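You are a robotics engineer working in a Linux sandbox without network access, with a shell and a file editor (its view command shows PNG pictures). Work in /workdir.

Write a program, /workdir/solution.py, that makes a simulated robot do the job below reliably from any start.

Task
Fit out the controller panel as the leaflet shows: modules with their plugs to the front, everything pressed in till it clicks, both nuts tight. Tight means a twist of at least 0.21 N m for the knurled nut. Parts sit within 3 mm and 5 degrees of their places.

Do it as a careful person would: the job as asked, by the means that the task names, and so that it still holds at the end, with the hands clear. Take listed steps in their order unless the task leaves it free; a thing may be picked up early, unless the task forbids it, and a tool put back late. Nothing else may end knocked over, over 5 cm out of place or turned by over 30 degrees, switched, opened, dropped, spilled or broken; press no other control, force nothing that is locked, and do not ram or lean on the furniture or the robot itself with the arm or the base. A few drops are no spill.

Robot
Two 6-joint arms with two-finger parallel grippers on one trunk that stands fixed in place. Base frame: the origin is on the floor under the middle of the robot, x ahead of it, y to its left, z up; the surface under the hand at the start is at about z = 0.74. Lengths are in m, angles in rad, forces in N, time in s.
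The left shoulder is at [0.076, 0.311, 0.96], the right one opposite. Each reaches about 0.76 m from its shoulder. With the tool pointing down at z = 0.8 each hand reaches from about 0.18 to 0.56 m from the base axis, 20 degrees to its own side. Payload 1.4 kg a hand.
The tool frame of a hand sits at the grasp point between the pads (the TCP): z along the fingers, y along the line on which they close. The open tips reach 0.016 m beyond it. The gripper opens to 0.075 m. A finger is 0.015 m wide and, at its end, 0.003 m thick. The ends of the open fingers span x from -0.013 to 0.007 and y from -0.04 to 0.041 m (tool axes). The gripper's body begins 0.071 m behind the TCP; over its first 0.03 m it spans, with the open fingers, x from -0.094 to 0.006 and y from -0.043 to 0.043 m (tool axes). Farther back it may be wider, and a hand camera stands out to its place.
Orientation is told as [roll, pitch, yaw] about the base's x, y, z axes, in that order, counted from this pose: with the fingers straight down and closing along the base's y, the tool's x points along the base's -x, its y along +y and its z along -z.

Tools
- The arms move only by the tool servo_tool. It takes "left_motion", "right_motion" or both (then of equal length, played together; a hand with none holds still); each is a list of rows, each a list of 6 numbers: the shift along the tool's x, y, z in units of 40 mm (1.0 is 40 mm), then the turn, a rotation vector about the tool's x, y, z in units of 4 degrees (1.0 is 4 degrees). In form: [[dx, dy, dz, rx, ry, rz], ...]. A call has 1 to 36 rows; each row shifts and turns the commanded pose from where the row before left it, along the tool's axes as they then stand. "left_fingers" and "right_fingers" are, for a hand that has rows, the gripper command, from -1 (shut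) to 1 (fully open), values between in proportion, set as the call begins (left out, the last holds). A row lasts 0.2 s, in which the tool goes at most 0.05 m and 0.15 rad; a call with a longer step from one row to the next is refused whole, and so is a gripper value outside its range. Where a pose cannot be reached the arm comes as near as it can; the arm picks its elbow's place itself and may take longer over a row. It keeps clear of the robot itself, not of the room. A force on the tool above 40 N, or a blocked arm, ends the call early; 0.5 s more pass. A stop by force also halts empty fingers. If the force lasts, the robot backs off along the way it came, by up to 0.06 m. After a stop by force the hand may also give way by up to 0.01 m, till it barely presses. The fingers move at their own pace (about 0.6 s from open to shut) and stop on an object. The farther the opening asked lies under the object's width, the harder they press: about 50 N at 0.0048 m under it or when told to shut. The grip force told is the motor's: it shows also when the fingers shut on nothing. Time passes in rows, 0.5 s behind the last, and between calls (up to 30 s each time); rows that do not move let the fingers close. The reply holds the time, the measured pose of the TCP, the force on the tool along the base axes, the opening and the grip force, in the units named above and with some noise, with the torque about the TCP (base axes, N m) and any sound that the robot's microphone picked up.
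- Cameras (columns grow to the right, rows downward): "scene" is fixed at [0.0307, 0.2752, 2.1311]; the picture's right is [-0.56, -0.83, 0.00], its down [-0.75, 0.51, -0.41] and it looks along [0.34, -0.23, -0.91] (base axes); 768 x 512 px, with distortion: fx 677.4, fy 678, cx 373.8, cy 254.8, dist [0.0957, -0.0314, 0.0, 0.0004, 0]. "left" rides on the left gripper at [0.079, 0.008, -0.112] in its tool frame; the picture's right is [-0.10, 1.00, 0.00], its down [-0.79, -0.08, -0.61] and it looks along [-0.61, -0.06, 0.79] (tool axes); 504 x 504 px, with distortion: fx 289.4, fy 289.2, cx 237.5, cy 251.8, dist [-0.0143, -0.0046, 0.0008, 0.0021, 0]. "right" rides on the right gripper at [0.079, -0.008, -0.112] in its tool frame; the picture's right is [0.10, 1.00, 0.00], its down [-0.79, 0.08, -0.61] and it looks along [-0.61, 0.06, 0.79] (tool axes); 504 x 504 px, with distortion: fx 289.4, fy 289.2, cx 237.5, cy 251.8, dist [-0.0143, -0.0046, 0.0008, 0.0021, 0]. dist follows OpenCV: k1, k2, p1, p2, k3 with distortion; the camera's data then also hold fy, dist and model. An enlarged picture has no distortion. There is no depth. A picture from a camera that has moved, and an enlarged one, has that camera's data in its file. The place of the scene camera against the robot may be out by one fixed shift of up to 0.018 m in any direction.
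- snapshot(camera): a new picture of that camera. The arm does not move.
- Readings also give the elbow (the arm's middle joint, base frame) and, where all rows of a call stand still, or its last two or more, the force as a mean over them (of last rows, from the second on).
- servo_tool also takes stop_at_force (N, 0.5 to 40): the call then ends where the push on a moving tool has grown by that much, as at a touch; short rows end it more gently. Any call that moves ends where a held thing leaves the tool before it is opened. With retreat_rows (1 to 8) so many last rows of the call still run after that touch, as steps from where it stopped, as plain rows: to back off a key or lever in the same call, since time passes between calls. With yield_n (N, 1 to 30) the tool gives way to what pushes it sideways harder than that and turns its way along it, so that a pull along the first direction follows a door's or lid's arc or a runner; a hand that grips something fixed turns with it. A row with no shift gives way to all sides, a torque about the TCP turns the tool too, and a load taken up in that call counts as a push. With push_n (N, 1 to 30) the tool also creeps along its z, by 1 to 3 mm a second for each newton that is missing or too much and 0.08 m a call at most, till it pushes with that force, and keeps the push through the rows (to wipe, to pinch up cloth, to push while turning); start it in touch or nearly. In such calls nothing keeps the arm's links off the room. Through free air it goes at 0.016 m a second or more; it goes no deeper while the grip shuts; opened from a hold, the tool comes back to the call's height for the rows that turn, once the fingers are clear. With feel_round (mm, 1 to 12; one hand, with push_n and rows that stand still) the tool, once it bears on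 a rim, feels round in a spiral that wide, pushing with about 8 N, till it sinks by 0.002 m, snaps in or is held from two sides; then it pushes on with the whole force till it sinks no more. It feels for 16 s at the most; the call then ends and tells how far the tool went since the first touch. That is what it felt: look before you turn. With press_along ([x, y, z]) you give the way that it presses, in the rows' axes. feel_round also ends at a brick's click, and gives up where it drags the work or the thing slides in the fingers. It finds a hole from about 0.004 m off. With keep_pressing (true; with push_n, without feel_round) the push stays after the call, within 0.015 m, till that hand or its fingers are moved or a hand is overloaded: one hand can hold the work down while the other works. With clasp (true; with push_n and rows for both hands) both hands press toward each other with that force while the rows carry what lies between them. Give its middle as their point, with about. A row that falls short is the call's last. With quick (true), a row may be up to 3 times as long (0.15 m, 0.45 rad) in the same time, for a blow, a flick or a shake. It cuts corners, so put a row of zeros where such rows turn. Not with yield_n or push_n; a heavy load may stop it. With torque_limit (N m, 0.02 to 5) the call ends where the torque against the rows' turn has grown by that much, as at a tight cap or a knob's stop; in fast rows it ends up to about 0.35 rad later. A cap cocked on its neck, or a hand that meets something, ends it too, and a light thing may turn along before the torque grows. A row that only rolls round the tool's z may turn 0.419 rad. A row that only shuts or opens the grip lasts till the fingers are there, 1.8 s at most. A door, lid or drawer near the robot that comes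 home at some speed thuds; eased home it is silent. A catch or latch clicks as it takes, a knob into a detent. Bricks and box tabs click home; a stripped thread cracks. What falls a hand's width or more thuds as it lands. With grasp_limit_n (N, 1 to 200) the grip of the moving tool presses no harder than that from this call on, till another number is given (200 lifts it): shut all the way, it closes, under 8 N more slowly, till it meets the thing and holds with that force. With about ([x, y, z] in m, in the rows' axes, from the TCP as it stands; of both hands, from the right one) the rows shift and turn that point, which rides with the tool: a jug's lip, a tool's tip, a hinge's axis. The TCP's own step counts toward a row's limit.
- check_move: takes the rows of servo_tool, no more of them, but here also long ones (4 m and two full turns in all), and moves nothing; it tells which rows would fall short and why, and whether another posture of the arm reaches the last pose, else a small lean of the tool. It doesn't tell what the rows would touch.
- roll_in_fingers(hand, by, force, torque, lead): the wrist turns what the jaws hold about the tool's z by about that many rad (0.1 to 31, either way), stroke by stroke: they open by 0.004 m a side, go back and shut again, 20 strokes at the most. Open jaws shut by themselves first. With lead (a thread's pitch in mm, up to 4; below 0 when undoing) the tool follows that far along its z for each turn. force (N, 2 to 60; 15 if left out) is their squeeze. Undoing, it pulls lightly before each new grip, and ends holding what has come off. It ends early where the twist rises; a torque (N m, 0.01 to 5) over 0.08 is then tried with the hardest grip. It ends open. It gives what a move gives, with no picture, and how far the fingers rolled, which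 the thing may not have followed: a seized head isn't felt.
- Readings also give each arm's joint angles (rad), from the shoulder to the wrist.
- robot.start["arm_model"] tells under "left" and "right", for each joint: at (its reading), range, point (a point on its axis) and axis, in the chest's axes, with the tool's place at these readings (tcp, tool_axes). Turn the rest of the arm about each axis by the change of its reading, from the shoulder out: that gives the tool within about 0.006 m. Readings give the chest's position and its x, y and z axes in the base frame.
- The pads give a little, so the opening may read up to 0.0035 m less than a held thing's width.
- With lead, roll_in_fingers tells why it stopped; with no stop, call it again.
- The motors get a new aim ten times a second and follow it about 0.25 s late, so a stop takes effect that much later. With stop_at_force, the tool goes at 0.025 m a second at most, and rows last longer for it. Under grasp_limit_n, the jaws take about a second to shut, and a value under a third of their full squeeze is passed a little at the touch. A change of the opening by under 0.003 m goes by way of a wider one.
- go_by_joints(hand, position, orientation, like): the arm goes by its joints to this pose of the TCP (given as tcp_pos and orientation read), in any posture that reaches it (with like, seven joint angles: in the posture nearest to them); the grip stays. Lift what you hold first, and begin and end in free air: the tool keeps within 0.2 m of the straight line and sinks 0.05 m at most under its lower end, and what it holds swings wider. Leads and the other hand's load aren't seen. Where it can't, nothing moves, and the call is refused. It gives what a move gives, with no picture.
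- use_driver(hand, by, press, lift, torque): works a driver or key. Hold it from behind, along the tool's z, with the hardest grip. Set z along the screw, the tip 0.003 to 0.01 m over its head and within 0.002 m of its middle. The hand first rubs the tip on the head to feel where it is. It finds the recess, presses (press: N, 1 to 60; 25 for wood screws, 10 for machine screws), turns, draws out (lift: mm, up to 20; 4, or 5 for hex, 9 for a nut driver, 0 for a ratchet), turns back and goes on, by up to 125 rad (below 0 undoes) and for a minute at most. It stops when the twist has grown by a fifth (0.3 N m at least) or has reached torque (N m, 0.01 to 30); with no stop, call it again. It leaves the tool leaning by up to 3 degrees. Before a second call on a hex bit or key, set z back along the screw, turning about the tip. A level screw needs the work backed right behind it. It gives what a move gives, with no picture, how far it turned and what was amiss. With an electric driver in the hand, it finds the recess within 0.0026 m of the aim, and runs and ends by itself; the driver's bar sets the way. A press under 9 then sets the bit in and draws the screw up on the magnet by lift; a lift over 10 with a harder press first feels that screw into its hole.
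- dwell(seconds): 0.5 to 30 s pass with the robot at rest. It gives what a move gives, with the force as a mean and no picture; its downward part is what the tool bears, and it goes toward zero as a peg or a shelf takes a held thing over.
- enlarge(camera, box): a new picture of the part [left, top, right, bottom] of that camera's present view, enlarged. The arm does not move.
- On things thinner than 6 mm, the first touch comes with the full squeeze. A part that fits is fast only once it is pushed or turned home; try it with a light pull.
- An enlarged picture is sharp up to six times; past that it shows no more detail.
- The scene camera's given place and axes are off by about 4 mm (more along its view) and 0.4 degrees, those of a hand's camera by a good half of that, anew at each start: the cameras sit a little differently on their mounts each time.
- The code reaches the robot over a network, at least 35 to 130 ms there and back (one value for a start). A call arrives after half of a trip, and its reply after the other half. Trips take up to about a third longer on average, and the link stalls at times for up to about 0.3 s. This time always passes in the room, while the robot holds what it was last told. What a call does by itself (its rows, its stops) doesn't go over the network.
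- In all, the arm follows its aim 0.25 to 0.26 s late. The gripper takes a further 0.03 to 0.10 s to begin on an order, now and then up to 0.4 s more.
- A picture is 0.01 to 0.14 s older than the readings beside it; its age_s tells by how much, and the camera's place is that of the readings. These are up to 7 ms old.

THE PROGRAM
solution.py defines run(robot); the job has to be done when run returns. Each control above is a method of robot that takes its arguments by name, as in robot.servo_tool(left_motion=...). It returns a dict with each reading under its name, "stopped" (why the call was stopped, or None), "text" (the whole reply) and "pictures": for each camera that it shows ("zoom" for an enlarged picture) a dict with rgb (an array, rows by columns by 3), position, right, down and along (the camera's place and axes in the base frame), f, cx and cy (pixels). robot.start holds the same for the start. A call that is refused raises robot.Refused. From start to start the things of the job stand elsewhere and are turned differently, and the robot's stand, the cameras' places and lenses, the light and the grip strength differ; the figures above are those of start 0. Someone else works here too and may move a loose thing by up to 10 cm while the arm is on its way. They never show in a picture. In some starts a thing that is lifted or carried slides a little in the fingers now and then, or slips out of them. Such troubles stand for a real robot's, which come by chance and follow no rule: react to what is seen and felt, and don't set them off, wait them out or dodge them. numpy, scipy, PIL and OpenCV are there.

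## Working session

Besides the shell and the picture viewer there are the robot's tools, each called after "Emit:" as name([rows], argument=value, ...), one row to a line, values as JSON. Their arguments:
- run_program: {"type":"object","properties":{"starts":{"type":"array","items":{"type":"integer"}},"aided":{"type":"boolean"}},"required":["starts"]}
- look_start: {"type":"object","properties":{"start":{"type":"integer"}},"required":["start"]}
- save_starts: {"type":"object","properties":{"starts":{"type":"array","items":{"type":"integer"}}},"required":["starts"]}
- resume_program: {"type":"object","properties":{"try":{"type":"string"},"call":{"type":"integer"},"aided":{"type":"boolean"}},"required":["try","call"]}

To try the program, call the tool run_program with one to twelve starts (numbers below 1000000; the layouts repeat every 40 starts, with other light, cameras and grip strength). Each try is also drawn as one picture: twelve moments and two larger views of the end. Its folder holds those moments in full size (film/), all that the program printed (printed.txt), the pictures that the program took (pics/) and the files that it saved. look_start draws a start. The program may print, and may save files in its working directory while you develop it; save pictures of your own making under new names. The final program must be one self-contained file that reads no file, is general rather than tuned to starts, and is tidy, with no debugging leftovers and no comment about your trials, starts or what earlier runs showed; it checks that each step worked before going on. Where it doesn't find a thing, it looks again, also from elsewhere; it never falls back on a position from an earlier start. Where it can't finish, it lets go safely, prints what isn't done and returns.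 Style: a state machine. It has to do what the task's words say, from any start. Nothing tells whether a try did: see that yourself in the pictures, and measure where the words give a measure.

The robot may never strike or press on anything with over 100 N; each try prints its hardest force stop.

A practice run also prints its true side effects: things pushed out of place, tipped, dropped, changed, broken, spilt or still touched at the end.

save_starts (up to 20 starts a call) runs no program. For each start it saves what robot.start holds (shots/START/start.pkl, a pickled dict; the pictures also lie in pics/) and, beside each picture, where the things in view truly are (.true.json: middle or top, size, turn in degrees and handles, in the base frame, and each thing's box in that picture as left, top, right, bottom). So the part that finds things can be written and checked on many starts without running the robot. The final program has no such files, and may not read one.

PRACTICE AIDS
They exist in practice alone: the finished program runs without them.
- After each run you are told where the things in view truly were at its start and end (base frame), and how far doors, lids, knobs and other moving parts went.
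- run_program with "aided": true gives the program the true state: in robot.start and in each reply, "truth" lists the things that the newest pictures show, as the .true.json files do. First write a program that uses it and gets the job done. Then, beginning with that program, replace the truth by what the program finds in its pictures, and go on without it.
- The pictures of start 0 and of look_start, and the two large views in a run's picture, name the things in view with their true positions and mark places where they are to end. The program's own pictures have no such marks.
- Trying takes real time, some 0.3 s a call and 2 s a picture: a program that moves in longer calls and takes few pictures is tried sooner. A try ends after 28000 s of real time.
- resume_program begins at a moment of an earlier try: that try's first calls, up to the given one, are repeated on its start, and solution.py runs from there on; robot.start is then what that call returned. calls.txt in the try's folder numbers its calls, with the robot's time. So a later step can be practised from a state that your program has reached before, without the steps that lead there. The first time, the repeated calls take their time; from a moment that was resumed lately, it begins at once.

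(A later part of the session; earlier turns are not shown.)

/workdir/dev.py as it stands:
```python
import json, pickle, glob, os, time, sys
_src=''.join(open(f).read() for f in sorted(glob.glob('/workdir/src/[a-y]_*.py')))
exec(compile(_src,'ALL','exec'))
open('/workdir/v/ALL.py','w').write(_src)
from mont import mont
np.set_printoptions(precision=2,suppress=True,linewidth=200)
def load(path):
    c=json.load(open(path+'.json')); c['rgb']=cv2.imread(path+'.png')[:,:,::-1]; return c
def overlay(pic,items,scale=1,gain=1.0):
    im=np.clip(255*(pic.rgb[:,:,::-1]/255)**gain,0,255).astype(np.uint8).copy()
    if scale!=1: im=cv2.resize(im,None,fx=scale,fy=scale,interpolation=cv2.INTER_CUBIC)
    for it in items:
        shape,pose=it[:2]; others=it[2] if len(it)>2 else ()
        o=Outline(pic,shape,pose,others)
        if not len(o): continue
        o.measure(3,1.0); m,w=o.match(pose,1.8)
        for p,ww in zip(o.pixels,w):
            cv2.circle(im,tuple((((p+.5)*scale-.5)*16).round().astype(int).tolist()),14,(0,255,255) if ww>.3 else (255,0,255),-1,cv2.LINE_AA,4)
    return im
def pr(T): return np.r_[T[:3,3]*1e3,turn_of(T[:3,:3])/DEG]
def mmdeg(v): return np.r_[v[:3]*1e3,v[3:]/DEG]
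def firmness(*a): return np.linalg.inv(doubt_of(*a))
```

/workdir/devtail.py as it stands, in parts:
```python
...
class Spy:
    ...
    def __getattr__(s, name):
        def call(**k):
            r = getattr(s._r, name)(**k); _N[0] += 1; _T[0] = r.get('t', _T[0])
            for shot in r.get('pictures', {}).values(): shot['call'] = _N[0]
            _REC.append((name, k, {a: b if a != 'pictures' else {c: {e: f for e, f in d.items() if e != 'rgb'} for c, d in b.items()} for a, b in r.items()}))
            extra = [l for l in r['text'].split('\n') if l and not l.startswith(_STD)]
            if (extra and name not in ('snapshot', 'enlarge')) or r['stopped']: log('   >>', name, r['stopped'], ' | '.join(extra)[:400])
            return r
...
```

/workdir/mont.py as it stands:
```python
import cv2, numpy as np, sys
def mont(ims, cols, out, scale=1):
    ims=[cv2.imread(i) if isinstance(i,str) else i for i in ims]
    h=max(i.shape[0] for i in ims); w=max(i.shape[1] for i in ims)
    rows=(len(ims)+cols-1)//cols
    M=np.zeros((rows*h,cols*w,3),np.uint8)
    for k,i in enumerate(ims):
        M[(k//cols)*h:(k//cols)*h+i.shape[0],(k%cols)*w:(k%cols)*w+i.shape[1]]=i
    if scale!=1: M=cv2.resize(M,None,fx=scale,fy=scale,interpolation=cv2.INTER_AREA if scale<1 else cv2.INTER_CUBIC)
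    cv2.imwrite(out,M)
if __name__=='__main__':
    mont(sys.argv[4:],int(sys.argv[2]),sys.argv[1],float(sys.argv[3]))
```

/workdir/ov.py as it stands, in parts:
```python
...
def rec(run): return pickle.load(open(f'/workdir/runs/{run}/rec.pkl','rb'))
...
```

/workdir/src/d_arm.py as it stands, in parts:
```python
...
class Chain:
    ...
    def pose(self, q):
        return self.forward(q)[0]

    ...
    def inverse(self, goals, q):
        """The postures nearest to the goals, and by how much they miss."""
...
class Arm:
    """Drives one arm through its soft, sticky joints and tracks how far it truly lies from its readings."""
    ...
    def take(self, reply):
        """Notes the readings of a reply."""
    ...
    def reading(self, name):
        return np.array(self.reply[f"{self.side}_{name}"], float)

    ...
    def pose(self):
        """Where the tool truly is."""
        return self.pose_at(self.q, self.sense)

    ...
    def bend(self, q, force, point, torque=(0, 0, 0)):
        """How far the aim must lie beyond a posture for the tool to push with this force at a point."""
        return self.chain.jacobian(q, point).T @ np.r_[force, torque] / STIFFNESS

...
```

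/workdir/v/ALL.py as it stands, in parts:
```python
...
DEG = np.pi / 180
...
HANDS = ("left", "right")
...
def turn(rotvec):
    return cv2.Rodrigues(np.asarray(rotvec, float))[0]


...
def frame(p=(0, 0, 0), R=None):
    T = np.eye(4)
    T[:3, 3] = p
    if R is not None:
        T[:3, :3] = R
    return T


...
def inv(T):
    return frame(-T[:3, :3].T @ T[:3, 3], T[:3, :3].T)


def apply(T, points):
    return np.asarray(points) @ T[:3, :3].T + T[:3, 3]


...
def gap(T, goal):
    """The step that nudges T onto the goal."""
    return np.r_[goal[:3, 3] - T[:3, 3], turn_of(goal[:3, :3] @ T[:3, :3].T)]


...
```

```bash
cd /workdir && sed -i "s/if l and not l.startswith(_STD)\]/if l and not l.startswith(_STD + ('stops so far',))]/" devtail.py && for s in 1 5 6 10; do echo START $s; grep -E "PRESS|>>|=====|left part|failed|not seen|PECK plug" runs/009_start$s/log.txt | grep -v "None stops so far" | sed 's/  */ /g; s/ lag .*//; s/want .* seen/seen/' | cut -c1-150; done
```

```text
START 1
[24 37s] ===== yellow fuse
[74 103s] PRESS fuse 7 seen [ 0.3 0. 3. 0.1 -0.2 0.1] read [-2.2 2.9 1.6 0.1 -0. 0.7] F [-2. -1.1 8.8] None
[75 104s] >> servo_tool None heard: snap
[76 104s] PRESS fuse 10 seen [ 0.4 0.1 -0.1 0.5 -0.7 0.1] read [-2.6 2.9 -1.8 0.5 -0.1 0.5] F [ 1.5 -0.2 12.6] snap
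[81 109s] left part-goal read None seen [ 0.7 0.1 -0.1 0. -1. -0.2] F [-2.5 -0.5 -0.7] op 13.0
[81 109s] ===== orange relay
[120 162s] >> servo_tool stopped in row 2 (right hand): the force on the tool passed its limit at 40 N (the readings are from after the stop); the com
[131 177s] PRESS relay 7 seen [-0.8 -0.2 1. 0.3 -0.1 0.2] read [-3.3 0.2 -2.1 0.3 0.2 0.3] F [-1.3 -1.6 8.6] None
[133 179s] PRESS relay 10 seen [-0.8 -0.2 1.1 0. -0.1 0.1] read [-3.5 0. -2.4 -0. 0.4 0.4] F [ 0. -0.1 12.3] None
[135 180s] PRESS relay 13 seen [-0.6 -0.1 1.1 0.1 -0.1 0.1] read [-4.1 -0.6 -3.5 -0.2 0.6 0.3] F [-0.1 -1.3 14.3] None
[137 182s] PRESS relay 16 seen [-0.5 -0.1 1.1 0.1 -0.1 0.1] read [-5.5 -1.2 -4.9 -0.3 0.9 0.4] F [-3.1 -2.8 19.3] None
[138 184s] >> servo_tool stopped in row 2 (right hand): the arm was blocked; the commanded pose is now the measured one stops so far: 2, the hardest a
[139 184s] PRESS relay 19 seen [-0.4 0. 1.1 -0.2 -0.3 -0. ] read [-0.6 -0.8 0.1 -0.3 -0.2 -0.1] F [0.5 1.8 3.3] None
[144 188s] left part-goal read None seen [-1.1 -1.1 2.2 3.9 -0.1 -2.2] F [-0.3 -0.6 -2.5] op 26.0
[145 194s] ===== grey module
[155 206s] ===== grey plug
[156 207s] >> servo_tool stopped in row 1 (left hand): the held thing left the tool; the commanded pose is now the measured one stops so far: 2, the h
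START 5
[24 39s] ===== yellow fuse
[74 106s] PRESS fuse 7 seen [-1.4 0. 5.3 0. -0.2 -0.2] read [-4. 2.5 2.8 0.2 0.2 0.1] F [-2.7 -1.2 9.8] None
[75 107s] >> servo_tool None heard: snap
[76 107s] PRESS fuse 10 seen [-1.1 0. 1.4 0.3 -0.1 -0.3] read [-4.4 3.4 -1.6 0.4 0.3 0.1] F [ 4.3 1.5 11.4] snap
[81 112s] left part-goal read None seen [-0.1 -0. 0.7 -0.2 -1. -0.3] F [ 0.2 0. -1.3] op 12.5
[81 112s] ===== teal relay
[137 190s] PRESS relay 7 seen [ 0.7 0. 5.3 -0.1 0.1 -0.3] read [-2.6 2.1 1.6 0.1 0.5 0. ] F [ 0. -0.3 9.6] None
[139 191s] PRESS relay 10 seen [ 0.6 -0. 5.2 -0.1 0. -0.3] read [-3.2 2.5 0.7 0.1 0.6 0.1] F [ 0.1 0.8 11.8] None
[141 193s] PRESS relay 13 seen [ 0.1 0. 4.5 0.1 -0.1 -0.2] read [-5.4 1.5 -2.3 0.1 0.9 0.3] F [-3.2 -3.8 13.5] None
[142 195s] >> servo_tool None heard: snap
[143 195s] PRESS relay 16 seen [-0.6 0. 1.2 0. 0. -0.2] read [-6.6 1.6 -5.4 0. 1.2 0.3] F [ 0.8 0.1 17. ] snap
[148 201s] left part-goal read None seen [-0.6 0. 1.6 -0.1 -1.2 -0.3] F [-0.8 -0.4 -2.6] op 26.0
[149 206s] ===== grey module
[159 218s] ===== grey plug
[160 219s] >> servo_tool stopped in row 1 (left hand): the held thing left the tool; the commanded pose is now the measured one stopped in row 1 (left
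START 6
[24 38s] ===== yellow fuse
[74 108s] PRESS fuse 7 seen [ 0. -0.1 3.4 -0.2 -0.2 -0.3] read [-2.3 1.6 2.3 -0.1 0.3 -0. ] F [ 0.6 -0.4 7.3] None
[75 110s] >> servo_tool None heard: snap
[76 110s] PRESS fuse 10 seen [-0. -0. 0.1 -0.2 -0.1 -0.4] read [-2.6 1.6 -1.5 -0.1 0.5 -0.1] F [ 0.3 1.5 13.7] snap
[81 114s] left part-goal read None seen [ 0.3 -0.1 0.3 -0.6 -0.4 -0.3] F [-0.2 0.1 -3.1] op 12.9
[81 114s] ===== orange relay
[120 168s] >> servo_tool stopped in row 2 (right hand): the force on the tool passed its limit at 40 N (the readings are from after the stop); the com
[131 183s] PRESS relay 7 seen [-0.6 -0.1 1. 0.2 -0.7 -0.1] read [-3.2 0.3 -0.8 0.1 -0.2 0.1] F [1. 2.8 9.9] None
[133 184s] PRESS relay 10 seen [-0.6 0. 1. 0.2 -0.6 -0.1] read [-3.6 -0. -1.6 0.1 -0.1 0.2] F [ 0.9 1.3 12.8] None
[135 186s] PRESS relay 13 seen [-0.6 0.1 1. 0.2 -0.6 -0. ] read [-3.9 -0.3 -1.8 -0. -0. 0.2] F [ 0.1 0.3 15.5] None
[137 188s] PRESS relay 16 seen [-0.3 0.2 1. 0.3 -0.7 0. ] read [-4.8 -1.2 -3. -0.2 0.2 0.3] F [-3.6 -3.7 18.3] None
[138 191s] >> servo_tool stopped in row 2 (right hand): the arm was blocked; the commanded pose is now the measured one stops so far: 2, the hardest a
[139 191s] PRESS relay 19 seen [-0.3 0.2 1.1 0. -0.7 -0. ] read [-0.9 -0.3 0.5 -0.1 -0.6 -0. ] F [3.2 4.8 2.2] None
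[144 195s] left part-goal read None seen [-0.1 0.1 1. -0. -1.5 -0. ] F [-1.3 -0.2 -1.6] op 26.1
[145 200s] ===== grey module
[195 269s] PRESS module 7 seen [ 1. -0.2 4.6 0. -0.2 0.1] read [-0.5 1. 2.2 0.1 0.3 0. ] F [ 0.3 -0.5 9.1] None
[197 270s] PRESS module 10 seen [ 1.1 -0.2 4. 0.1 -0.1 0.1] read [-1.2 1.2 0.3 0.2 0.5 -0. ] F [-5.8 2. 12.2] None
[198 272s] >> servo_tool None heard: snap | stops so far: 2, the hardest at 40 N
[199 272s] PRESS module 13 seen [ 0.9 -0.1 -0.1 0.2 -0. 0. ] read [-2.8 1.7 -4.7 0.4 0.8 -0.2] F [-4. 2. 15.7] snap
[204 277s] left part-goal read None seen [ 1.2 -0.3 0.1 -0.7 -0.6 -0.2] F [ 0.1 -0.5 -1.8] op 32.4
[204 277s] ===== grey plug
[222 300s] PECK plug 3 0 seen [ 3.5 -5. 6.7 0.1 -0.6 0.5] sink7 [-1.3] F [0.3 0. 5.4] [-5.2 1. 7.7]
[225 304s] PECK plug 3 1 seen [ 0.8 -1.1 5.8 -0.1 0.4 0. ] sink7 [-1.9] F [ 0. -1.7 7.5] [-7.2 2.4 9.4]
[228 309s] PECK plug 3 2 seen [ 3.8 -0.7 6.4 -0.1 -0.2 0.2] sink7 [-1.] F [-5.1 1.6 6.2] [-7.4 2.9 8. ]
[231 314s] PECK plug 3 3 seen [ 3.7 -2. 6.4 0.2 -0.1 -0.1] sink7 [-1.2] F [ 2.1 -1.2 6.5] [-3.2 1. 8.6]
[234 319s] PECK plug 3 4 seen [-1.9 -0.1 3.8 -0.5 -0.3 0.3] sink7 [-1.2] F [-6.2 1.9 5.1] [-0.4 0.8 7.1]
[237 324s] PECK plug 3 5 seen [-2.1 -0. 4.6 0.5 -0.4 0.4] sink7 [-2.2] F [-1. -0.4 5. ] [ 3.2 -2.3 8.9]
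[240 328s] PECK plug 3 6 seen [-0.1 0. 5.8 0.6 -0.1 0.5] sink7 [-1.4] F [-2. 0.4 4.9] [-3.1 1.5 8.7]
[243 333s] PECK plug 3 7 seen [-2.4 -0. 5.2 0.2 -0.1 0.3] sink7 [-3.1] F [-7.3 1.9 4.1] [-0.7 -0.6 7.3]
[246 338s] >> servo_tool None heard: snap | stops so far: 2, the hardest at 40 N
[246 338s] PECK plug 3 8 seen [-2.2 -0. 2.3 0.3 0.2 0.6] sink7 [-2.7] F [ 0.1 -0.7 5.1] [-0.6 -1.3 8.3]
[248 339s] PRESS plug 7 seen [-0.9 -0. -2.1 -0.3 0.6 0.3] read [-2.1 -0.4 -1.9 0.2 1. -0.1] F [ 1.5 -1.8 11.6] None
[250 340s] PRESS plug 10 seen [-0.9 0.1 -2.2 -0.4 1.6 0.4] read [-2.9 -0.8 -3. 0.4 1.7 -0.6] F [ 1.2 -1.4 14. ] None
[252 341s] PRESS plug 13 seen [-2. 0. -1.7 -0.3 1.6 0.1] read [-4. -0.4 -4. 0.3 1.8 -0.7] F [ 0.8 -2. 17.6] None
[254 342s] PRESS plug 16 seen [-1.7 0.1 -1.8 -0.6 1.9 -0.1] read [-6.2 0.1 -5.2 0.4 2. -0.8] F [ 0.7 -1.1 20.1] None
[255 344s] >> servo_tool stopped in row 2 (left hand): the arm was blocked; the commanded pose is now the measured one stops so far: 3, the hardest at
[256 344s] PRESS plug 19 seen [-1.7 -0. 0.9 -0.5 0.1 -0.5] read [-1.3 -0.3 0.2 0.3 0.7 -0.5] F [ 1.6 -1.1 4. ] None
[261 348s] left part-goal read None seen [-0.9 0. 0.8 -1.8 1. -0.5] F [ 0. -0.5 -1.9] op 21.8
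START 10
[24 38s] ===== yellow fuse
[74 106s] PRESS fuse 7 seen [-0.4 0. 4.5 -0.1 0.3 -0.1] read [-1.9 1.3 2.7 -0. 0.5 0.2] F [ 0.4 -0.5 9.7] None
[75 107s] >> servo_tool None heard: snap
[76 107s] PRESS fuse 10 seen [-0.4 0. 0.6 0.1 0.2 -0.1] read [-2.3 1.6 -2.3 0.2 0.5 0.1] F [ 1.8 1.9 11.6] snap
[81 111s] left part-goal read None seen [-0.3 -0. 0.4 -0.2 0.2 -0.4] F [ 0. -1. -2.5] op 13.0
[81 111s] ===== orange relay
[131 180s] PRESS relay 7 seen [-1. 0.1 1.2 0.3 -0.5 -0. ] read [-3.3 1.9 -1.7 0.3 -0.2 0.2] F [1.4 2.5 8.4] None
[133 182s] PRESS relay 10 seen [-0.8 0.2 1.2 0.2 -0.5 0. ] read [-4. 2.1 -2.9 0.2 0.1 0.3] F [ 1. 2.1 11.5] None
[135 184s] PRESS relay 13 seen [-0.7 0.2 1.2 0.2 -0.4 0. ] read [-5.1 1.7 -4.8 0. 0.5 0.5] F [ 0.2 0.2 14.4] None
[136 186s] >> servo_tool stopped in row 2 (right hand): the arm was blocked; the commanded pose is now the measured one stops so far: 1 | stopped in r
[137 186s] PRESS relay 16 seen [-0.8 0.3 1.2 0.1 -0.2 -0. ] read [-1.9 1.5 1.1 0. -0.2 0.1] F [-1.6 -2.5 0.7] None
[142 191s] left part-goal read None seen [-0.5 0.2 1.2 0.2 -1.3 -0.2] F [-2.4 -4.3 -2. ] op 26.0
[143 196s] ===== grey module
[193 264s] PRESS module 7 seen [ 0.6 -0.3 5.2 0. -0. 0.1] read [-1.9 0.8 4. 0.2 0.3 -0.1] F [-6. 1.9 6.8] None
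[195 265s] PRESS module 10 seen [ 0.8 -0.3 4.1 0. -0.1 0.1] read [-2.9 1.4 2.2 0.3 0.4 -0.2] F [-3.9 0.7 11.1] None
[196 266s] >> servo_tool None heard: snap | stops so far: 1
[197 266s] PRESS module 13 seen [ 0.9 -0.2 0.1 0.2 -0.1 0.1] read [-3.3 2.1 -1.8 0.5 0.5 -0.2] F [-2. 0.4 13.9] snap
[202 271s] left part-goal read None seen [ 1.2 -0.3 -0.1 0.4 -0.6 -0.1] F [ 2.9 -1.3 -1.5] op 32.300000000000004
[202 271s] ===== grey plug
[220 294s] PECK plug 6 0 seen [ 3.6 -1.3 6.3 0.1 -0.5 0.1] sink7 [-0.8] F [ 2.8 -1.1 4.2] [ 2.3 -1.9 8.9]
[223 298s] PECK plug 6 1 seen [ 2.7 -3.1 6.5 0.1 0.3 0.5] sink7 [-0.5] F [-3.5 0.2 4.4] [ 0.5 -0.4 8.8]
[226 303s] PECK plug 6 2 seen [ 2. -3.4 6.5 -0. -0.2 -0.1] sink7 [-0.9] F [ 2.8 -1.3 4.5] [-6.3 2.5 7.2]
[229 307s] PECK plug 6 3 seen [ 0.2 -0. 4.8 -0.2 0.5 -0.1] sink7 [-0.6] F [-8.8 2.7 3.7] [ 1.5 -1.6 10.8]
[232 312s] PECK plug 6 4 seen [-0. -0.1 5.2 -0.4 -0.1 -0.2] sink7 [-1.1] F [-4.3 0.9 4.4] [-6.5 1.6 8.4]
[235 316s] PECK plug 6 5 seen [-0.5 -0.1 5.4 -0. -0.1 -0. ] sink7 [-1.4] F [ 2.1 -2.2 4.1] [ 0.9 -1.5 8.9]
[238 320s] PECK plug 6 6 seen [-0.5 0. 4.9 0.1 0. 0. ] sink7 [-2.5] F [-6.6 2.4 4.5] [-7.1 3.3 8.8]
[241 325s] PECK plug 6 7 seen [ 0.7 -0.1 5.6 -0.2 0.1 -0.2] sink7 [-1.] F [ 2.8 -2.3 4.6] [-1.6 -0.1 8.3]
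[244 329s] PECK plug 6 8 seen [-0.2 -0.1 5.1 -0.5 0.3 -0. ] sink7 [-1.2] F [-1.4 -0.8 3.5] [-4.9 1.5 7.7]
[247 334s] >> servo_tool None heard: snap | stops so far: 1
[247 334s] PECK plug 6 9 seen [-1.2 -0.1 4.9 0. -0. -0.2] sink7 [-4.8] F [-8.3 2.1 2.9] [-8.1 4.4 7.7]
[249 335s] PRESS plug 7 seen [-1.2 0. 0.7 0.8 -0.2 0.2] read [-1.4 2.2 -0.3 0.9 0.3 0.2] F [-0.8 -1.1 9.6] None
[251 336s] PRESS plug 10 seen [-0.7 0.2 -2. 0.9 -0.2 0.7] read [-1.7 2.8 -1.1 1.2 0.1 0.3] F [ 1.4 -1.6 13.6] None
[253 337s] PRESS plug 13 seen [-0.4 0.2 -2.2 1.1 0. 0.9] read [-2.2 2.9 -2.1 1.2 0.3 0.5] F [-0.1 -2.1 16.6] None
[255 338s] PRESS plug 16 seen [ 0.3 -0.1 -0.1 1.3 -0.3 0.4] read [-2.6 3.7 -3.1 1.2 0.2 0.5] F [-2.7 -0.1 17.3] None
[256 340s] >> servo_tool stopped in row 2 (left hand): the arm was blocked; the commanded pose is now the measured one stops so far: 2 | stopped in ro
[257 340s] PRESS plug 19 seen [ 1.4 0. -0.1 1.5 -1.3 0.5] read [ 1.9 2.4 -0.7 1.2 -0.6 0.9] F [ 4.2 -2.9 3.1] None
[262 344s] left part-goal read None seen [ 1.7 0.6 -0.3 1.3 -0.7 0.5] F [-0.4 0.5 -1.7] op 21.7
```

```bash
cd /workdir && python - <<'E'
import pickle
for s in (1,3,6,10):
    R=pickle.load(open(f'runs/009_start{s}/rec.pkl','rb'))['rec']
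    print(s,[(i+1,n,r['heard']) for i,(n,k,r) in enumerate(R) if r.get('heard') or 'heard' in r['text']])
E
for s in 1 6 10; do echo START $s; grep -E "PECK relay" runs/009_start$s/log.txt | tail -8| sed 's/  */ /g; s/ lag .*//; s/want .* seen/seen/' | cut -c1-150; done; for s in 1 5; do grep -A12 "===== grey module" runs/009_start$s/log.txt | grep -v "None stops"| sed 's/  */ /g; s/prior.*//' | cut -c1-170; done
```

```text
1 [(75, 'servo_tool', 'snap')]
3 [(78, 'servo_tool', 'snap'), (202, 'servo_tool', 'snap')]
6 [(75, 'servo_tool', 'snap'), (198, 'servo_tool', 'snap'), (246, 'servo_tool', 'snap')]
10 [(75, 'servo_tool', 'snap'), (196, 'servo_tool', 'snap'), (247, 'servo_tool', 'snap')]
START 1
[108 144s] PECK relay 3 3 seen [-1. -0.3 1.1 0.4 0.3 0.2] sink7 [-1.6] F [3.1 3.4 4. ] [-1.2 -1. 7.9]
[111 148s] PECK relay 3 4 seen [-1. -0.3 1. 0.1 0. -0.2] sink7 [-0.9] F [-5. -6.3 4.3] [1.1 1. 8.9]
[114 153s] PECK relay 3 5 seen [-0.8 -0.3 1.1 0.2 -0.1 -0.1] sink7 [-0.3] F [-0.1 -1.2 3.4] [-0.2 0.3 6.2]
[117 158s] PECK relay 3 6 seen [-1. -0.3 1.1 -0. 0.1 -0.2] sink7 [-1.8] F [3.1 1.6 2.1] [-3.3 -3.5 8.4]
[120 162s] PECK relay 3 7 seen [-0.3 0.3 4.5 0.1 -0.2 0.1] sink7 [-1.4] F [1.5 3.7 8. ] [ 0.1 0.2 -0.6]
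[123 167s] PECK relay 3 8 seen [-0.7 0. 1.1 0.3 -0.2 0.1] sink7 [-0.4] F [-3.8 -2.9 4.9] [0. 0.2 7.6]
[126 172s] PECK relay 3 9 seen [-0.8 -0.3 1.1 0.1 -0. 0.1] sink7 [-1.2] F [-5.2 -7.6 4.2] [-5. -4.1 8.4]
[129 176s] PECK relay 3 10 seen [-0.8 -0.2 1.1 0.4 -0.1 0.2] sink7 [-1.1] F [-0.8 -1.5 3.7] [0.8 0.6 8.3]
START 6
[108 150s] PECK relay 6 3 seen [ 1.6 -2.9 6.5 -0.1 0.1 -0. ] sink7 [-1.2] F [2.5 3.9 7.5] [-0.9 -2.3 8.9]
[111 155s] PECK relay 6 4 seen [-1. -0.3 1.1 -0.5 0.1 -0.1] sink7 [-1.3] F [2.7 2.3 3.1] [ 1.4 -0.8 7.9]
[114 159s] PECK relay 6 5 seen [-1. -0.2 1.2 -0.2 0.6 0.1] sink7 [-1.6] F [ 0.3 -0.5 4. ] [-2.1 -2.7 7.4]
[117 164s] PECK relay 6 6 seen [-1. -0.1 1.2 -0.6 0.4 0.1] sink7 [-1.3] F [3.5 4. 3.6] [2.3 2.4 9.6]
[120 168s] PECK relay 6 7 seen [ 0. 0.7 5.1 -0.5 0.4 0.2] sink7 [-2.5] F [-2.6 -1.9 4.4] [ 2.2 0.9 -0.1]
[123 173s] PECK relay 6 8 seen [-1. -0.2 1. 0.1 0.2 0.2] sink7 [-0.7] F [ 0.8 -1.6 3. ] [ 0.9 -0.8 9.4]
[126 177s] PECK relay 6 9 seen [-0.8 0.3 2.7 0.5 -0.4 0.2] sink7 [-1.6] F [2. 1.4 2.2] [4.3 3.6 8.9]
[129 182s] PECK relay 6 10 seen [-0.9 -0.2 1.1 0.1 -0.5 -0.1] sink7 [-2.] F [1.6 0.5 2.8] [-2.1 -2.9 8.2]
START 10
[108 148s] PECK relay 6 3 seen [ 1.2 -2.9 6.6 0. 0.3 0.1] sink7 [-2.2] F [2.4 2.9 5.4] [-3.9 -3.5 9.6]
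[111 153s] PECK relay 6 4 seen [-1.3 -0.3 1.3 -0.1 0.3 0.1] sink7 [-1.9] F [0.6 0.1 4.2] [-4.2 -5. 8.2]
[114 157s] PECK relay 6 5 seen [-1.3 -0.3 1.2 -0.1 0.1 -0.1] sink7 [-1.] F [-4.6 -6.8 3.9] [3.7 3.9 7.7]
[117 162s] PECK relay 6 6 seen [-1.3 -0.2 1.2 -0.1 -0.3 -0.1] sink7 [-1.9] F [ 2. -0.6 2.7] [-2.7 -4.5 7.2]
[120 166s] PECK relay 6 7 seen [-1.2 -0.2 1.3 -0.1 -0.3 -0.4] sink7 [-1.8] F [ 1.3 -0.3 3.7] [-4.1 -4.8 6.6]
[123 171s] PECK relay 6 8 seen [-1.5 0.5 5. -0. -0.1 0. ] sink7 [-5.3] F [2.8 2.6 3.6] [-0.5 -1.1 7.1]
[126 175s] PECK relay 6 9 seen [-1.1 0.1 3.7 -0.2 -0.1 0.1] sink7 [-3.9] F [1.8 0.6 2.8] [-4. -3.6 7.4]
[129 180s] PECK relay 6 10 seen [-1.1 0.1 1.2 0.3 -0.5 -0.1] sink7 [-1.5] F [-0.1 -1.4 2.9] [3.1 3. 8.7]
[145 194s] ===== grey module
[148 199s] fit#86 grey module 1.00/89 d [ 1.2 -2. -2.2 0. -0.5 -0.6] 
[150 200s] fit#87 grey module 0.99/213 d [-0.1 -0.2 -0. -0. -0.2 0. ] 
[150 200s] above: miss [-2.9 0.2 -4.9 0.1 1. 0. ]
[151 202s] at grip: miss [-2. 0.4 -2. 0.1 0.6 0.1]
[153 204s] gripped 27.2 55.9
[149 206s] ===== grey module
[152 211s] fit#88 grey module 0.98/86 d [-0.8 -2. -0.6 -0. -0.2 -0.4] 
[154 212s] fit#89 grey module 0.98/211 d [ 0.9 -0. 0. -0.1 -0.5 0.1] 
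[154 212s] above: miss [-2.1 1.5 -2.4 0. 1. -0.2]
[155 214s] at grip: miss [-2.2 0.4 -1.9 0.1 0.5 -0.2]
[157 216s] gripped 27.099999999999998 59.9
[158 218s] lifted 0.0 [ 0.2 0.2 -1.8]
[159 218s] fit#90 grey module 0.53/195 d [-4. -4.1 1. 1.8 -0. 0.2] 
[159 218s] hold vs plan [ 2.2 0.2 1.9 0.1 -0.5 0.2]
[159 218s] ===== grey plug
[160 219s] >> servo_tool stopped in row 1 (left hand): the held thing left the tool; the commanded pose is now the measured one stopped in row 1 (left hand): the held thi
```

```bash
cd /workdir && python - <<'E'
from ov import *
np.set_printoptions(precision=1,suppress=True)
for run in ['008_start0','008_start5']+[f'009_start{s}' for s in (0,1,3,5,6,10)]:
    R=rec(run)
    for i,L in enumerate(R['looks']):
        if L['name'] in('panel','?'): continue
        d=np.sqrt(np.diag(L['doubt']))
        if abs(d[0]-d[2])<1e-9 :
            own=apply(inv(L['guess']),L['pivot']);e=np.r_[apply(L['pose'],own)-L['pivot'],gap(L['guess'],L['pose'])[3:]]
            if np.abs(mmdeg(e)).max()>1.8 or L['score']<.7: print(run,i,L['pics'][0][0],L['name'],round(L['score'],2),mmdeg(e),'prior',d[0]*1e3)
for s,c in ((1,153),(5,157)):
    R=rec(f'009_start{s}')['rec']
    for n,k,r in R[c-3:c+2]:
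        if n=='servo_tool': print(s,len(k['left_motion']),r['t'],r['left_tcp_pos'],r['left_wrist_force'],r['left_opening'],r['left_finger_force'],r['stopped'],r.get('heard'))
E
python ov.py 009_start5 89 90 009_start1 87 88 n4 s.6
```

```text
008_start0 39 98 grey plug 0.81 [-0.4  1.4 -1.8  1.   1.3  0.3] prior 2.0
008_start5 24 65 teal relay 0.87 [-0.1 -1.  -7.3  0.5  0.7  0.9] prior 2.0
008_start5 52 114 grey plug 0.99 [-2.1  5.2 -0.  -1.3 -0.4  0.7] prior 2.0
008_start5 65 125 grey plug 0.0 [0. 0. 0. 0. 0. 0.] prior 1.0
009_start0 125 215 grey module 0.96 [ 0.4  2.3 -0.5  0.   0.2 -0. ] prior 2.0
009_start0 153 257 grey module 1.0 [-0.1  1.9 -0.5 -0.   0.3  0.1] prior 2.0
009_start1 10 34 yellow fuse 1.0 [ 0.7 -0.5  0.5  0.6 -0.2  2.2] prior 2.0
009_start1 88 155 grey module 0.44 [-3.6 -4.3 -1.5  0.7  1.  -0.9] prior 2.0
009_start3 128 218 grey plug 0.99 [-0.4 -1.  -0.9  1.8 -0.4  0.6] prior 2.0
009_start3 133 225 grey module 0.99 [ 0.1  2.9 -1.   0.1  0.1  0.1] prior 2.0
009_start3 139 234 grey module 0.99 [ 0.1  2.7 -1.9  0.4  0.   0.2] prior 2.0
009_start3 147 246 grey module 0.99 [ 0.6  1.9 -1.5  0.3  0.5  0.5] prior 2.0
009_start3 151 252 grey module 1.0 [ 0.3  2.4 -1.4  0.2  0.6  0.5] prior 2.0
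009_start3 153 255 grey module 1.0 [ 0.6  2.6 -0.8  0.5  0.1  0.5] prior 2.0
009_start3 155 258 grey module 1.0 [ 0.4  2.2 -1.6  0.4  0.2  0.7] prior 2.0
009_start3 157 261 grey module 1.0 [ 0.7  2.8 -1.6  0.4  0.2  0.6] prior 2.0
009_start3 159 264 grey module 1.0 [ 0.1  2.6 -2.   0.8  0.2  0.5] prior 2.0
009_start3 161 267 grey module 1.0 [ 0.6  2.6 -1.2  0.1  0.3  0.4] prior 2.0
009_start3 163 270 grey module 1.0 [ 0.2  2.6 -2.   0.4  0.1  0.6] prior 2.0
009_start5 10 34 yellow fuse 0.94 [-1.2 -1.4 -9.3  1.8  0.  -0.7] prior 2.0
009_start5 90 159 grey module 0.53 [-4.  -4.1  1.   1.8 -0.   0.2] prior 2.0
009_start6 46 91 orange relay 0.91 [-0.6 -1.8 -0.2  2.3  0.3 -0.2] prior 2.0
009_start6 126 214 grey plug 1.0 [-0.2  0.9  0.2 -2.3 -0.2 -0.8] prior 2.0
009_start6 131 221 grey module 0.98 [ 0.2  2.4 -1.4  0.   0.3  0. ] prior 2.0
009_start6 151 250 grey module 0.86 [-2.  -0.9 -0.8  0.7  0.1 -0.9] prior 2.0
009_start6 153 252 grey module 0.88 [-2.  -0.5 -2.3  0.7  0.2 -0.7] prior 2.0
009_start6 155 254 grey module 0.88 [-4.5 -0.  -3.3  0.9  0.2 -0.8] prior 2.0
009_start10 147 246 grey module 1.0 [-0.1  2.  -0.6  0.4  0.4  0.2] prior 2.0
009_start10 149 249 grey module 1.0 [-0.2  2.2 -1.1  0.2  0.5  0.1] prior 2.0
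009_start10 151 251 grey module 0.89 [-1.   2.6  0.8  0.3  0.3 -0.4] prior 2.0
009_start10 153 253 grey module 0.88 [-1.8  2.7  0.1  0.2  0.3 -0.4] prior 2.0
009_start10 155 255 grey module 1.0 [-2.8  3.9 -3.  -0.1  0.5  0.1] prior 2.0
009_start10 157 257 grey module 1.0 [ 0.5  2.4 -0.6 -0.3  0.6  0.4] prior 2.0
1 3 201.6 [0.5562, 0.2312, 0.8144] [-0.1, 0.8, 2.7] 0.042 0.0 None None
1 2 202.8 [0.557, 0.2307, 0.8144] [-0.7, -0.2, 2.9] 0.0272 55.8 None None
1 3 204.0 [0.557, 0.2306, 0.8144] [-0.4, 1.1, 1.5] 0.0272 55.9 None None
1 5 205.6 [0.5519, 0.2302, 0.8488] [-0.3, 0.4, -2.0] 0.0 0.1 None None
5 4 214.0 [0.5503, 0.2482, 0.8163] [-0.1, 0.6, 2.0] 0.0418 0.0 None None
5 2 215.2 [0.5506, 0.2479, 0.8164] [1.0, 0.8, 2.7] 0.0271 60.3 None None
5 3 216.4 [0.5507, 0.2479, 0.8164] [0.4, 1.7, 3.4] 0.0271 59.9 None None
5 5 218.0 [0.5481, 0.2478, 0.8585] [0.2, 0.2, -1.8] 0.0 42.3 None None
```

View /workdir/v/a.png

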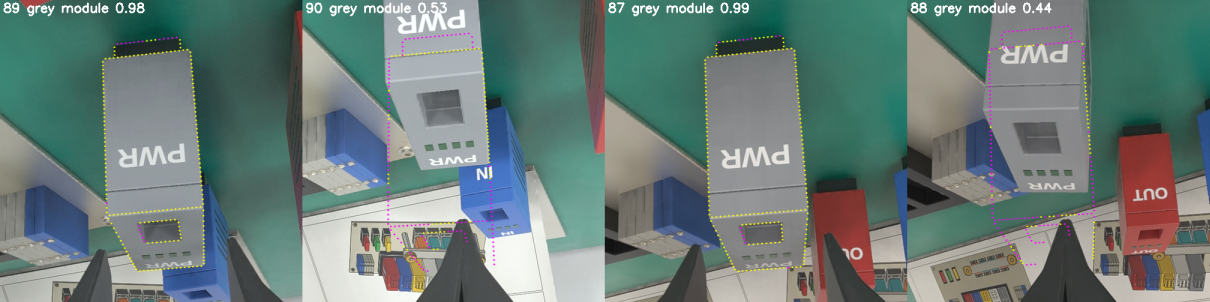

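```bash
cd /workdir && cat > an4.py <<'E'
from ov import *
np.set_printoptions(precision=0,formatter={'float':lambda v:f'{v:5.0f}'})
def moves(run,side):
    R=rec(run)
    class Rb: start=R['start']
    A=Arm(Rb,side);T=A.chain.pose(A.q);aim=A.q.copy();t0=0
    for i,(n,k,r) in enumerate(R['rec']):
        rows=k.get(side+'_motion');dt=r.get('t',t0)-t0;t0=r.get('t',t0)
        if not rows: continue
        for row in rows:
            T=T@frame(np.array(row[:3])*.04,turn(np.array(row[3:])*4*DEG));aim=A.chain.inverse(T,aim)[0]
        q0=A.q;A.take(r)
        yield i+1,A,q0,aim,T,r,dt,len(rows)
        if r['stopped']: aim=A.q.copy();T=A.chain.pose(A.q)
if __name__=='__main__':
  for s in (1,3,5,6,10):
    for side in HANDS:
        for c,A,q0,aim,T,r,dt,n in moves(f'009_start{s}',side):
            g=gap(A.chain.pose(q0 if r['stopped'] else A.q),T)
            if np.linalg.norm(g[:3])>.085 and n==2: print(s,side,c,f'dt {dt:.1f} dist {np.linalg.norm(g[:3])*1e3:.0f} ang {np.linalg.norm(g[3:])/DEG:.1f} dq',(aim-(q0 if r['stopped'] else A.q))*1e3,'F',A.reading('wrist_force'),(r['stopped'] or '')[:50])
E
python an4.py; python ov.py 009_start0 $(python - <<'E'
from ov import *
R=rec('009_start0');print(*[i for i,L in enumerate(R['looks']) if L['name']=='grey module' and L['pics'][0][0] in (143,198,216,228)])
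E
) n2 s1.2
```

```text
1 right 134 dt 1.7 dist 104 ang 15.6 dq [    1   102    58   108   -64    12] F [   -0    -1    14] 
1 right 136 dt 1.7 dist 124 ang 18.9 dq [    0   123    69   134   -79    14] F [   -3    -3    19] 
1 right 138 dt 2.3 dist 145 ang 22.6 dq [    0   146    78   166   -93    16] F [    0     2     3] stopped in row 2 (right hand): the arm was blocked
3 left 200 dt 1.1 dist 88 ang 13.3 dq [   -3    70    71    89   -10    -7] F [    0    -0    13] 
3 left 202 dt 1.5 dist 108 ang 16.9 dq [   -3    87    80   127   -14    -8] F [   -2    -0    14] 
3 right 137 dt 1.6 dist 105 ang 16.3 dq [   -3   103    54   120   -76     8] F [    2     2    15] 
3 right 139 dt 2.3 dist 128 ang 20.0 dq [   -2   124    67   150   -92    12] F [   -0     1     0] stopped in row 2 (right hand): the arm was blocked
5 right 140 dt 1.9 dist 104 ang 15.5 dq [   -1   102    61    96   -85     5] F [   -3    -4    14] 
5 right 142 dt 1.8 dist 124 ang 18.8 dq [   -2   117    76   122  -100     4] F [    1     0    17] 
6 left 198 dt 1.6 dist 102 ang 16.7 dq [   -8   106    31   153   -23    -2] F [   -4     2    16] 
6 left 251 dt 1.2 dist 104 ang 16.8 dq [   -8   100    55   135   -33    -5] F [    1    -2    18] 
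6 left 253 dt 1.2 dist 125 ang 20.2 dq [   -8   123    64   163   -38    -3] F [    1    -1    20] 
6 left 255 dt 1.8 dist 148 ang 23.9 dq [   -8   142    82   191   -44    -2] F [    2    -1     4] stopped in row 2 (left hand): the arm was blocked;
6 right 134 dt 1.9 dist 101 ang 15.1 dq [   -0   105    54    95   -84    10] F [    0     0    16] 
6 right 136 dt 1.9 dist 120 ang 18.2 dq [   -1   126    63   118   -99    14] F [   -4    -4    18] 
6 right 138 dt 2.3 dist 141 ang 21.6 dq [   -0   147    76   142  -116    16] F [    3     5     2] stopped in row 2 (right hand): the arm was blocked
10 left 196 dt 1.2 dist 94 ang 14.3 dq [   -3    95    54   100   -15    -4] F [   -2     0    14] 
10 left 252 dt 1.1 dist 100 ang 15.3 dq [   -4   105    58   101   -27    -5] F [   -0    -2    17] 
10 left 254 dt 1.2 dist 120 ang 18.9 dq [   -5   129    61   135   -39    -8] F [   -3    -0    17] 
10 left 256 dt 1.8 dist 140 ang 22.5 dq [   -4   148    76   164   -42    -9] F [    4    -3     3] stopped in row 2 (left hand): the arm was blocked;
10 right 132 dt 1.7 dist 87 ang 13.6 dq [    2    96    24   113   -52     5] F [    1     2    12] 
10 right 134 dt 1.8 dist 108 ang 17.0 dq [    2   112    40   140   -64     9] F [    0     0    14] 
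10 right 136 dt 2.2 dist 131 ang 20.8 dq [    2   135    50   175   -77    12] F [   -2    -2     1] stopped in row 2 (right hand): the arm was blocked
```

View /workdir/v/a.png

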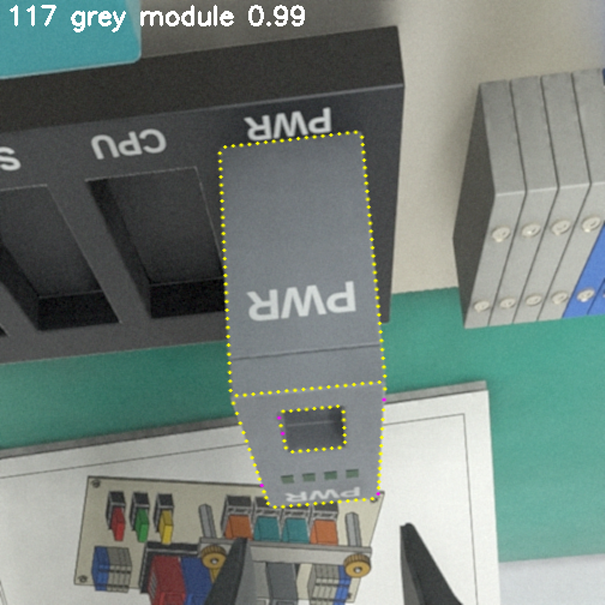

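```bash
cd /workdir && cat pm3.py bal.py | head -120; ls runs/009_start0/pics | tail -4
```

```text
from ov import *
from bal import bundle
def views(run,idx):
    R=rec(run);out=[]
    for i in idx:
        pics,S,O,L=look(run,R,i);out.append(dict(pics=pics,pose=L['pose'],others=O,guess=L['pose'],prior=firmness(4,2),c=S.table[0,12:15]))
    return out
def named(run,n,zoom=True,smin=.7): return [i for i,L in enumerate(rec(run)['looks']) if n in L['name'] and L['score']>smin and (L['pics'][0][2]>1 or not zoom)]
BR=(130,140,105);BK=PAINT['black']
def relay(P):
    g=type('o',(),P);s=Shape().box(around(0,g.hx),around(0,g.hy),(g.b1,39.5),PAINT['teal'],radius=g.r).box(around(0,14),around(0,11),(g.b0,g.b1),BK)
    for k in (-1,1): s.box(around(0,g.lx),around(k*g.ly,g.lt),(g.l0,g.b0),BR)
    return s
def fuse(P):
    g=type('o',(),P);s=Shape().box(around(0,14.5),around(0,4.5),(g.b0,32),PAINT['yellow'],radius=g.r)
    for k in (-1,1): s.box(sorted((k*4,k*g.lx)),around(0,g.lt),(g.l0,g.b0),(130,150,135))
    return s
def module(P):
    g=type('o',(),P);s=Shape().box(around(0,28),around(0,14),(g.b0,64),PAINT['grey'],radius=g.r).box(around(0,g.fx),around(0,g.fy),(g.l0,g.b0),BK)
    return s.opening(rectangle(around(g.sx,g.shx),around(0,g.shy)),64,PAINT['grey'])
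def plug(P):
    g=type('o',(),P);return Shape().box(around(0,12),around(0,9),(g.b0,22),PAINT['grey'],radius=g.r).box(around(0,g.fx),around(0,g.fy),(g.l0,g.b0),BK)
ims=[]
for n,mk_,P,fix in (('relay',relay,dict(hx=13.6,hy=10.7,b1=10.5,b0=7.5,r=1.,lx=8.5,ly=6.5,lt=.8,l0=0),()),('fuse',fuse,dict(b0=11,r=.9,lx=11.8,lt=.6,l0=0),('l0',)),('module',module,dict(b0=10,r=.2,fx=22.9,fy=11,l0=0,sx=-12,shx=9.25,shy=6.3),('l0',)),('plug',plug,dict(b0=7,r=.6,fx=9,fy=6,l0=0),('l0',))):
    V=sum((views(r,named(r,n)) for r in ('008_start5','008_start0')),[])
    for v in V:
        for p in v['pics']: p.grain=1
    P=bundle(mk_,P,[k for k in P if k not in fix],V,reaches=(10,8,6,4,3,2,2),verbose=False)
    for v in V[:2]: ims.append(overlay(v['pics'][0],[(mk_(P),v['pose'],v['others'])],gain=.7))
    print(n,len(V),np.array([mmdeg(gap(v['guess'],v['pose'])) for v in V]).mean(0))
mont(ims,4,'v/a.png',.9)
from dev import *
def bundle(make,P,free,views,reaches=(8,6,4,3,3,2),prior_mm=3.,verbose=True,pose_prior=None):
    """views: list of dict(pics, pose, others)"""
    P=dict(P);P0=dict(P)
    for reach in reaches:
        S=make(P)
        T=[make({**P,k:P[k]+.05}).table for k in free]
        outs=[]
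        for v in views:
            os_=[Outline(p,S,v['pose'],v['others']) for p in v['pics']]
            os_=[o for o in os_ if len(o)]
            for o in os_:
                if 'c' in v: o.colour=np.where((o.colour==v.get('c0',S.table[0,12:15])).all(1)[:,None],np.array(v['c'],float),o.colour)
                o.sc=max(1,o.picture.focal[0]/500)
                o.measure(int(round(reach*o.sc)),1.0 if o.sc<1.5 else 1.3)
                eye=apply(inv(v['pose']),o.picture.eye)
                o.dP=np.stack([(Outline.points_on(t,o.edge,o.share,o.rim,eye)-o.points)/.05 for t in T],2)
            outs.append(os_)
        n=len(free);N=n+6*len(views)
        for width in np.geomspace(.7*reach,max(.8,.25*reach),4):
            H=np.zeros((N,N));g=np.zeros(N)
            H[:n,:n]=np.eye(n)/prior_mm**2; g[:n]=[(P0[k]-P[k])/prior_mm**2 for k in free]
            rs=[]
            for i,(v,os_) in enumerate(zip(views,outs)):
                sl=np.r_[np.arange(n),n+6*i+np.arange(6)]
                H[n+6*i:n+6*i+6,n+6*i:n+6*i+6]+=v.get('prior',firmness(30,10))
                if 'guess' in v: g[n+6*i:n+6*i+6]+=v['prior']@gap(v['pose'],v['guess'])
                for o in os_:
                    m,w=o.match(v['pose'],width*o.sc**.5); J=o.slopes(v['pose'],v['pose'][:3,3])
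                    Jp=np.einsum('nk,nkp->np',J[:,:3]@v['pose'][:3,:3],o.dP)
                    J=np.c_[Jp,J];W=J.T*(w*o.trust)
                    H[np.ix_(sl,sl)]+=W@J; g[sl]+=W@m; rs.append(m[w>.2])
            d=np.linalg.solve(H,g)
            for k,x in zip(free,d): P[k]+=x
            for i,(v,os_) in enumerate(zip(views,outs)):
                v['pose']=nudged(v['pose'],d[n+6*i:n+6*i+6])
                for o in os_: o.points=o.points+o.dP@d[:n]
        if verbose: print(reach,'rms',np.concatenate(rs).std().round(2),len(np.concatenate(rs)),sum(len(o) for a in outs for o in a))
    sd=np.sqrt(np.diag(np.linalg.inv(H)))[:n]
    print(' '.join(f'{k}={P[k]:.2f}({s:.2f})' for k,s in zip(free,sd)))
    return P
308_right.json
308_right.png
309_zoom.json
309_zoom.png
```

```bash
cd /workdir
sed -i "s/for r in ('008_start5','008_start0')/for r in ('009_start0','009_start3','009_start6','009_start10','009_start5')/; s/views(r,named(r,n))/views(r,named(r,n)[:6]+named(r,n)[-2:])/" pm3.py && sed -i "s/dict(hx=13.6,hy=10.7,b1=10.5,b0=7.5,r=1.,lx=8.5,ly=6.5,lt=.8,l0=0),()/dict(hx=13.8,hy=11,b1=8.4,b0=6,r=1.9,lx=8.5,ly=6.5,lt=.8,l0=0),()/; s/dict(b0=7,r=.6,fx=9,fy=6,l0=0)/dict(b0=6,r=1.2,fx=8.5,fy=6,l0=0)/" pm3.py && timeout 500 python pm3.py; python mont.py v/b.png 2 1.2 runs/009_start0/pics/308_right.png runs/009_start0/pics/309_zoom.png
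```

```text
hx=13.77(0.07) hy=11.13(0.02) b1=7.86(0.07) b0=5.41(0.07) r=2.25(0.11) lx=7.44(0.50) ly=6.59(0.03) lt=0.86(0.02) l0=-0.74(0.31)
relay 40 [ 1.38  0.   -0.22 -0.05 -0.36 -0.03]
b0=10.97(0.15) r=1.18(0.27) lx=11.69(0.09) lt=0.82(0.01)
fuse 40 [-0.44  0.02  0.41  0.03 -0.37  0.16]
b0=9.73(0.04) r=1.04(0.11) fx=22.03(0.06) fy=11.09(0.03) sx=-12.58(0.09) shx=9.83(0.05) shy=6.25(0.02)
module 34 [-1.13  0.03  0.44  0.02  0.46  0.01]
b0=5.81(0.06) r=1.85(0.14) fx=8.04(0.05) fy=5.99(0.02)
plug 32 [-1.46  0.05  0.59 -0.05  0.15 -0.11]
```

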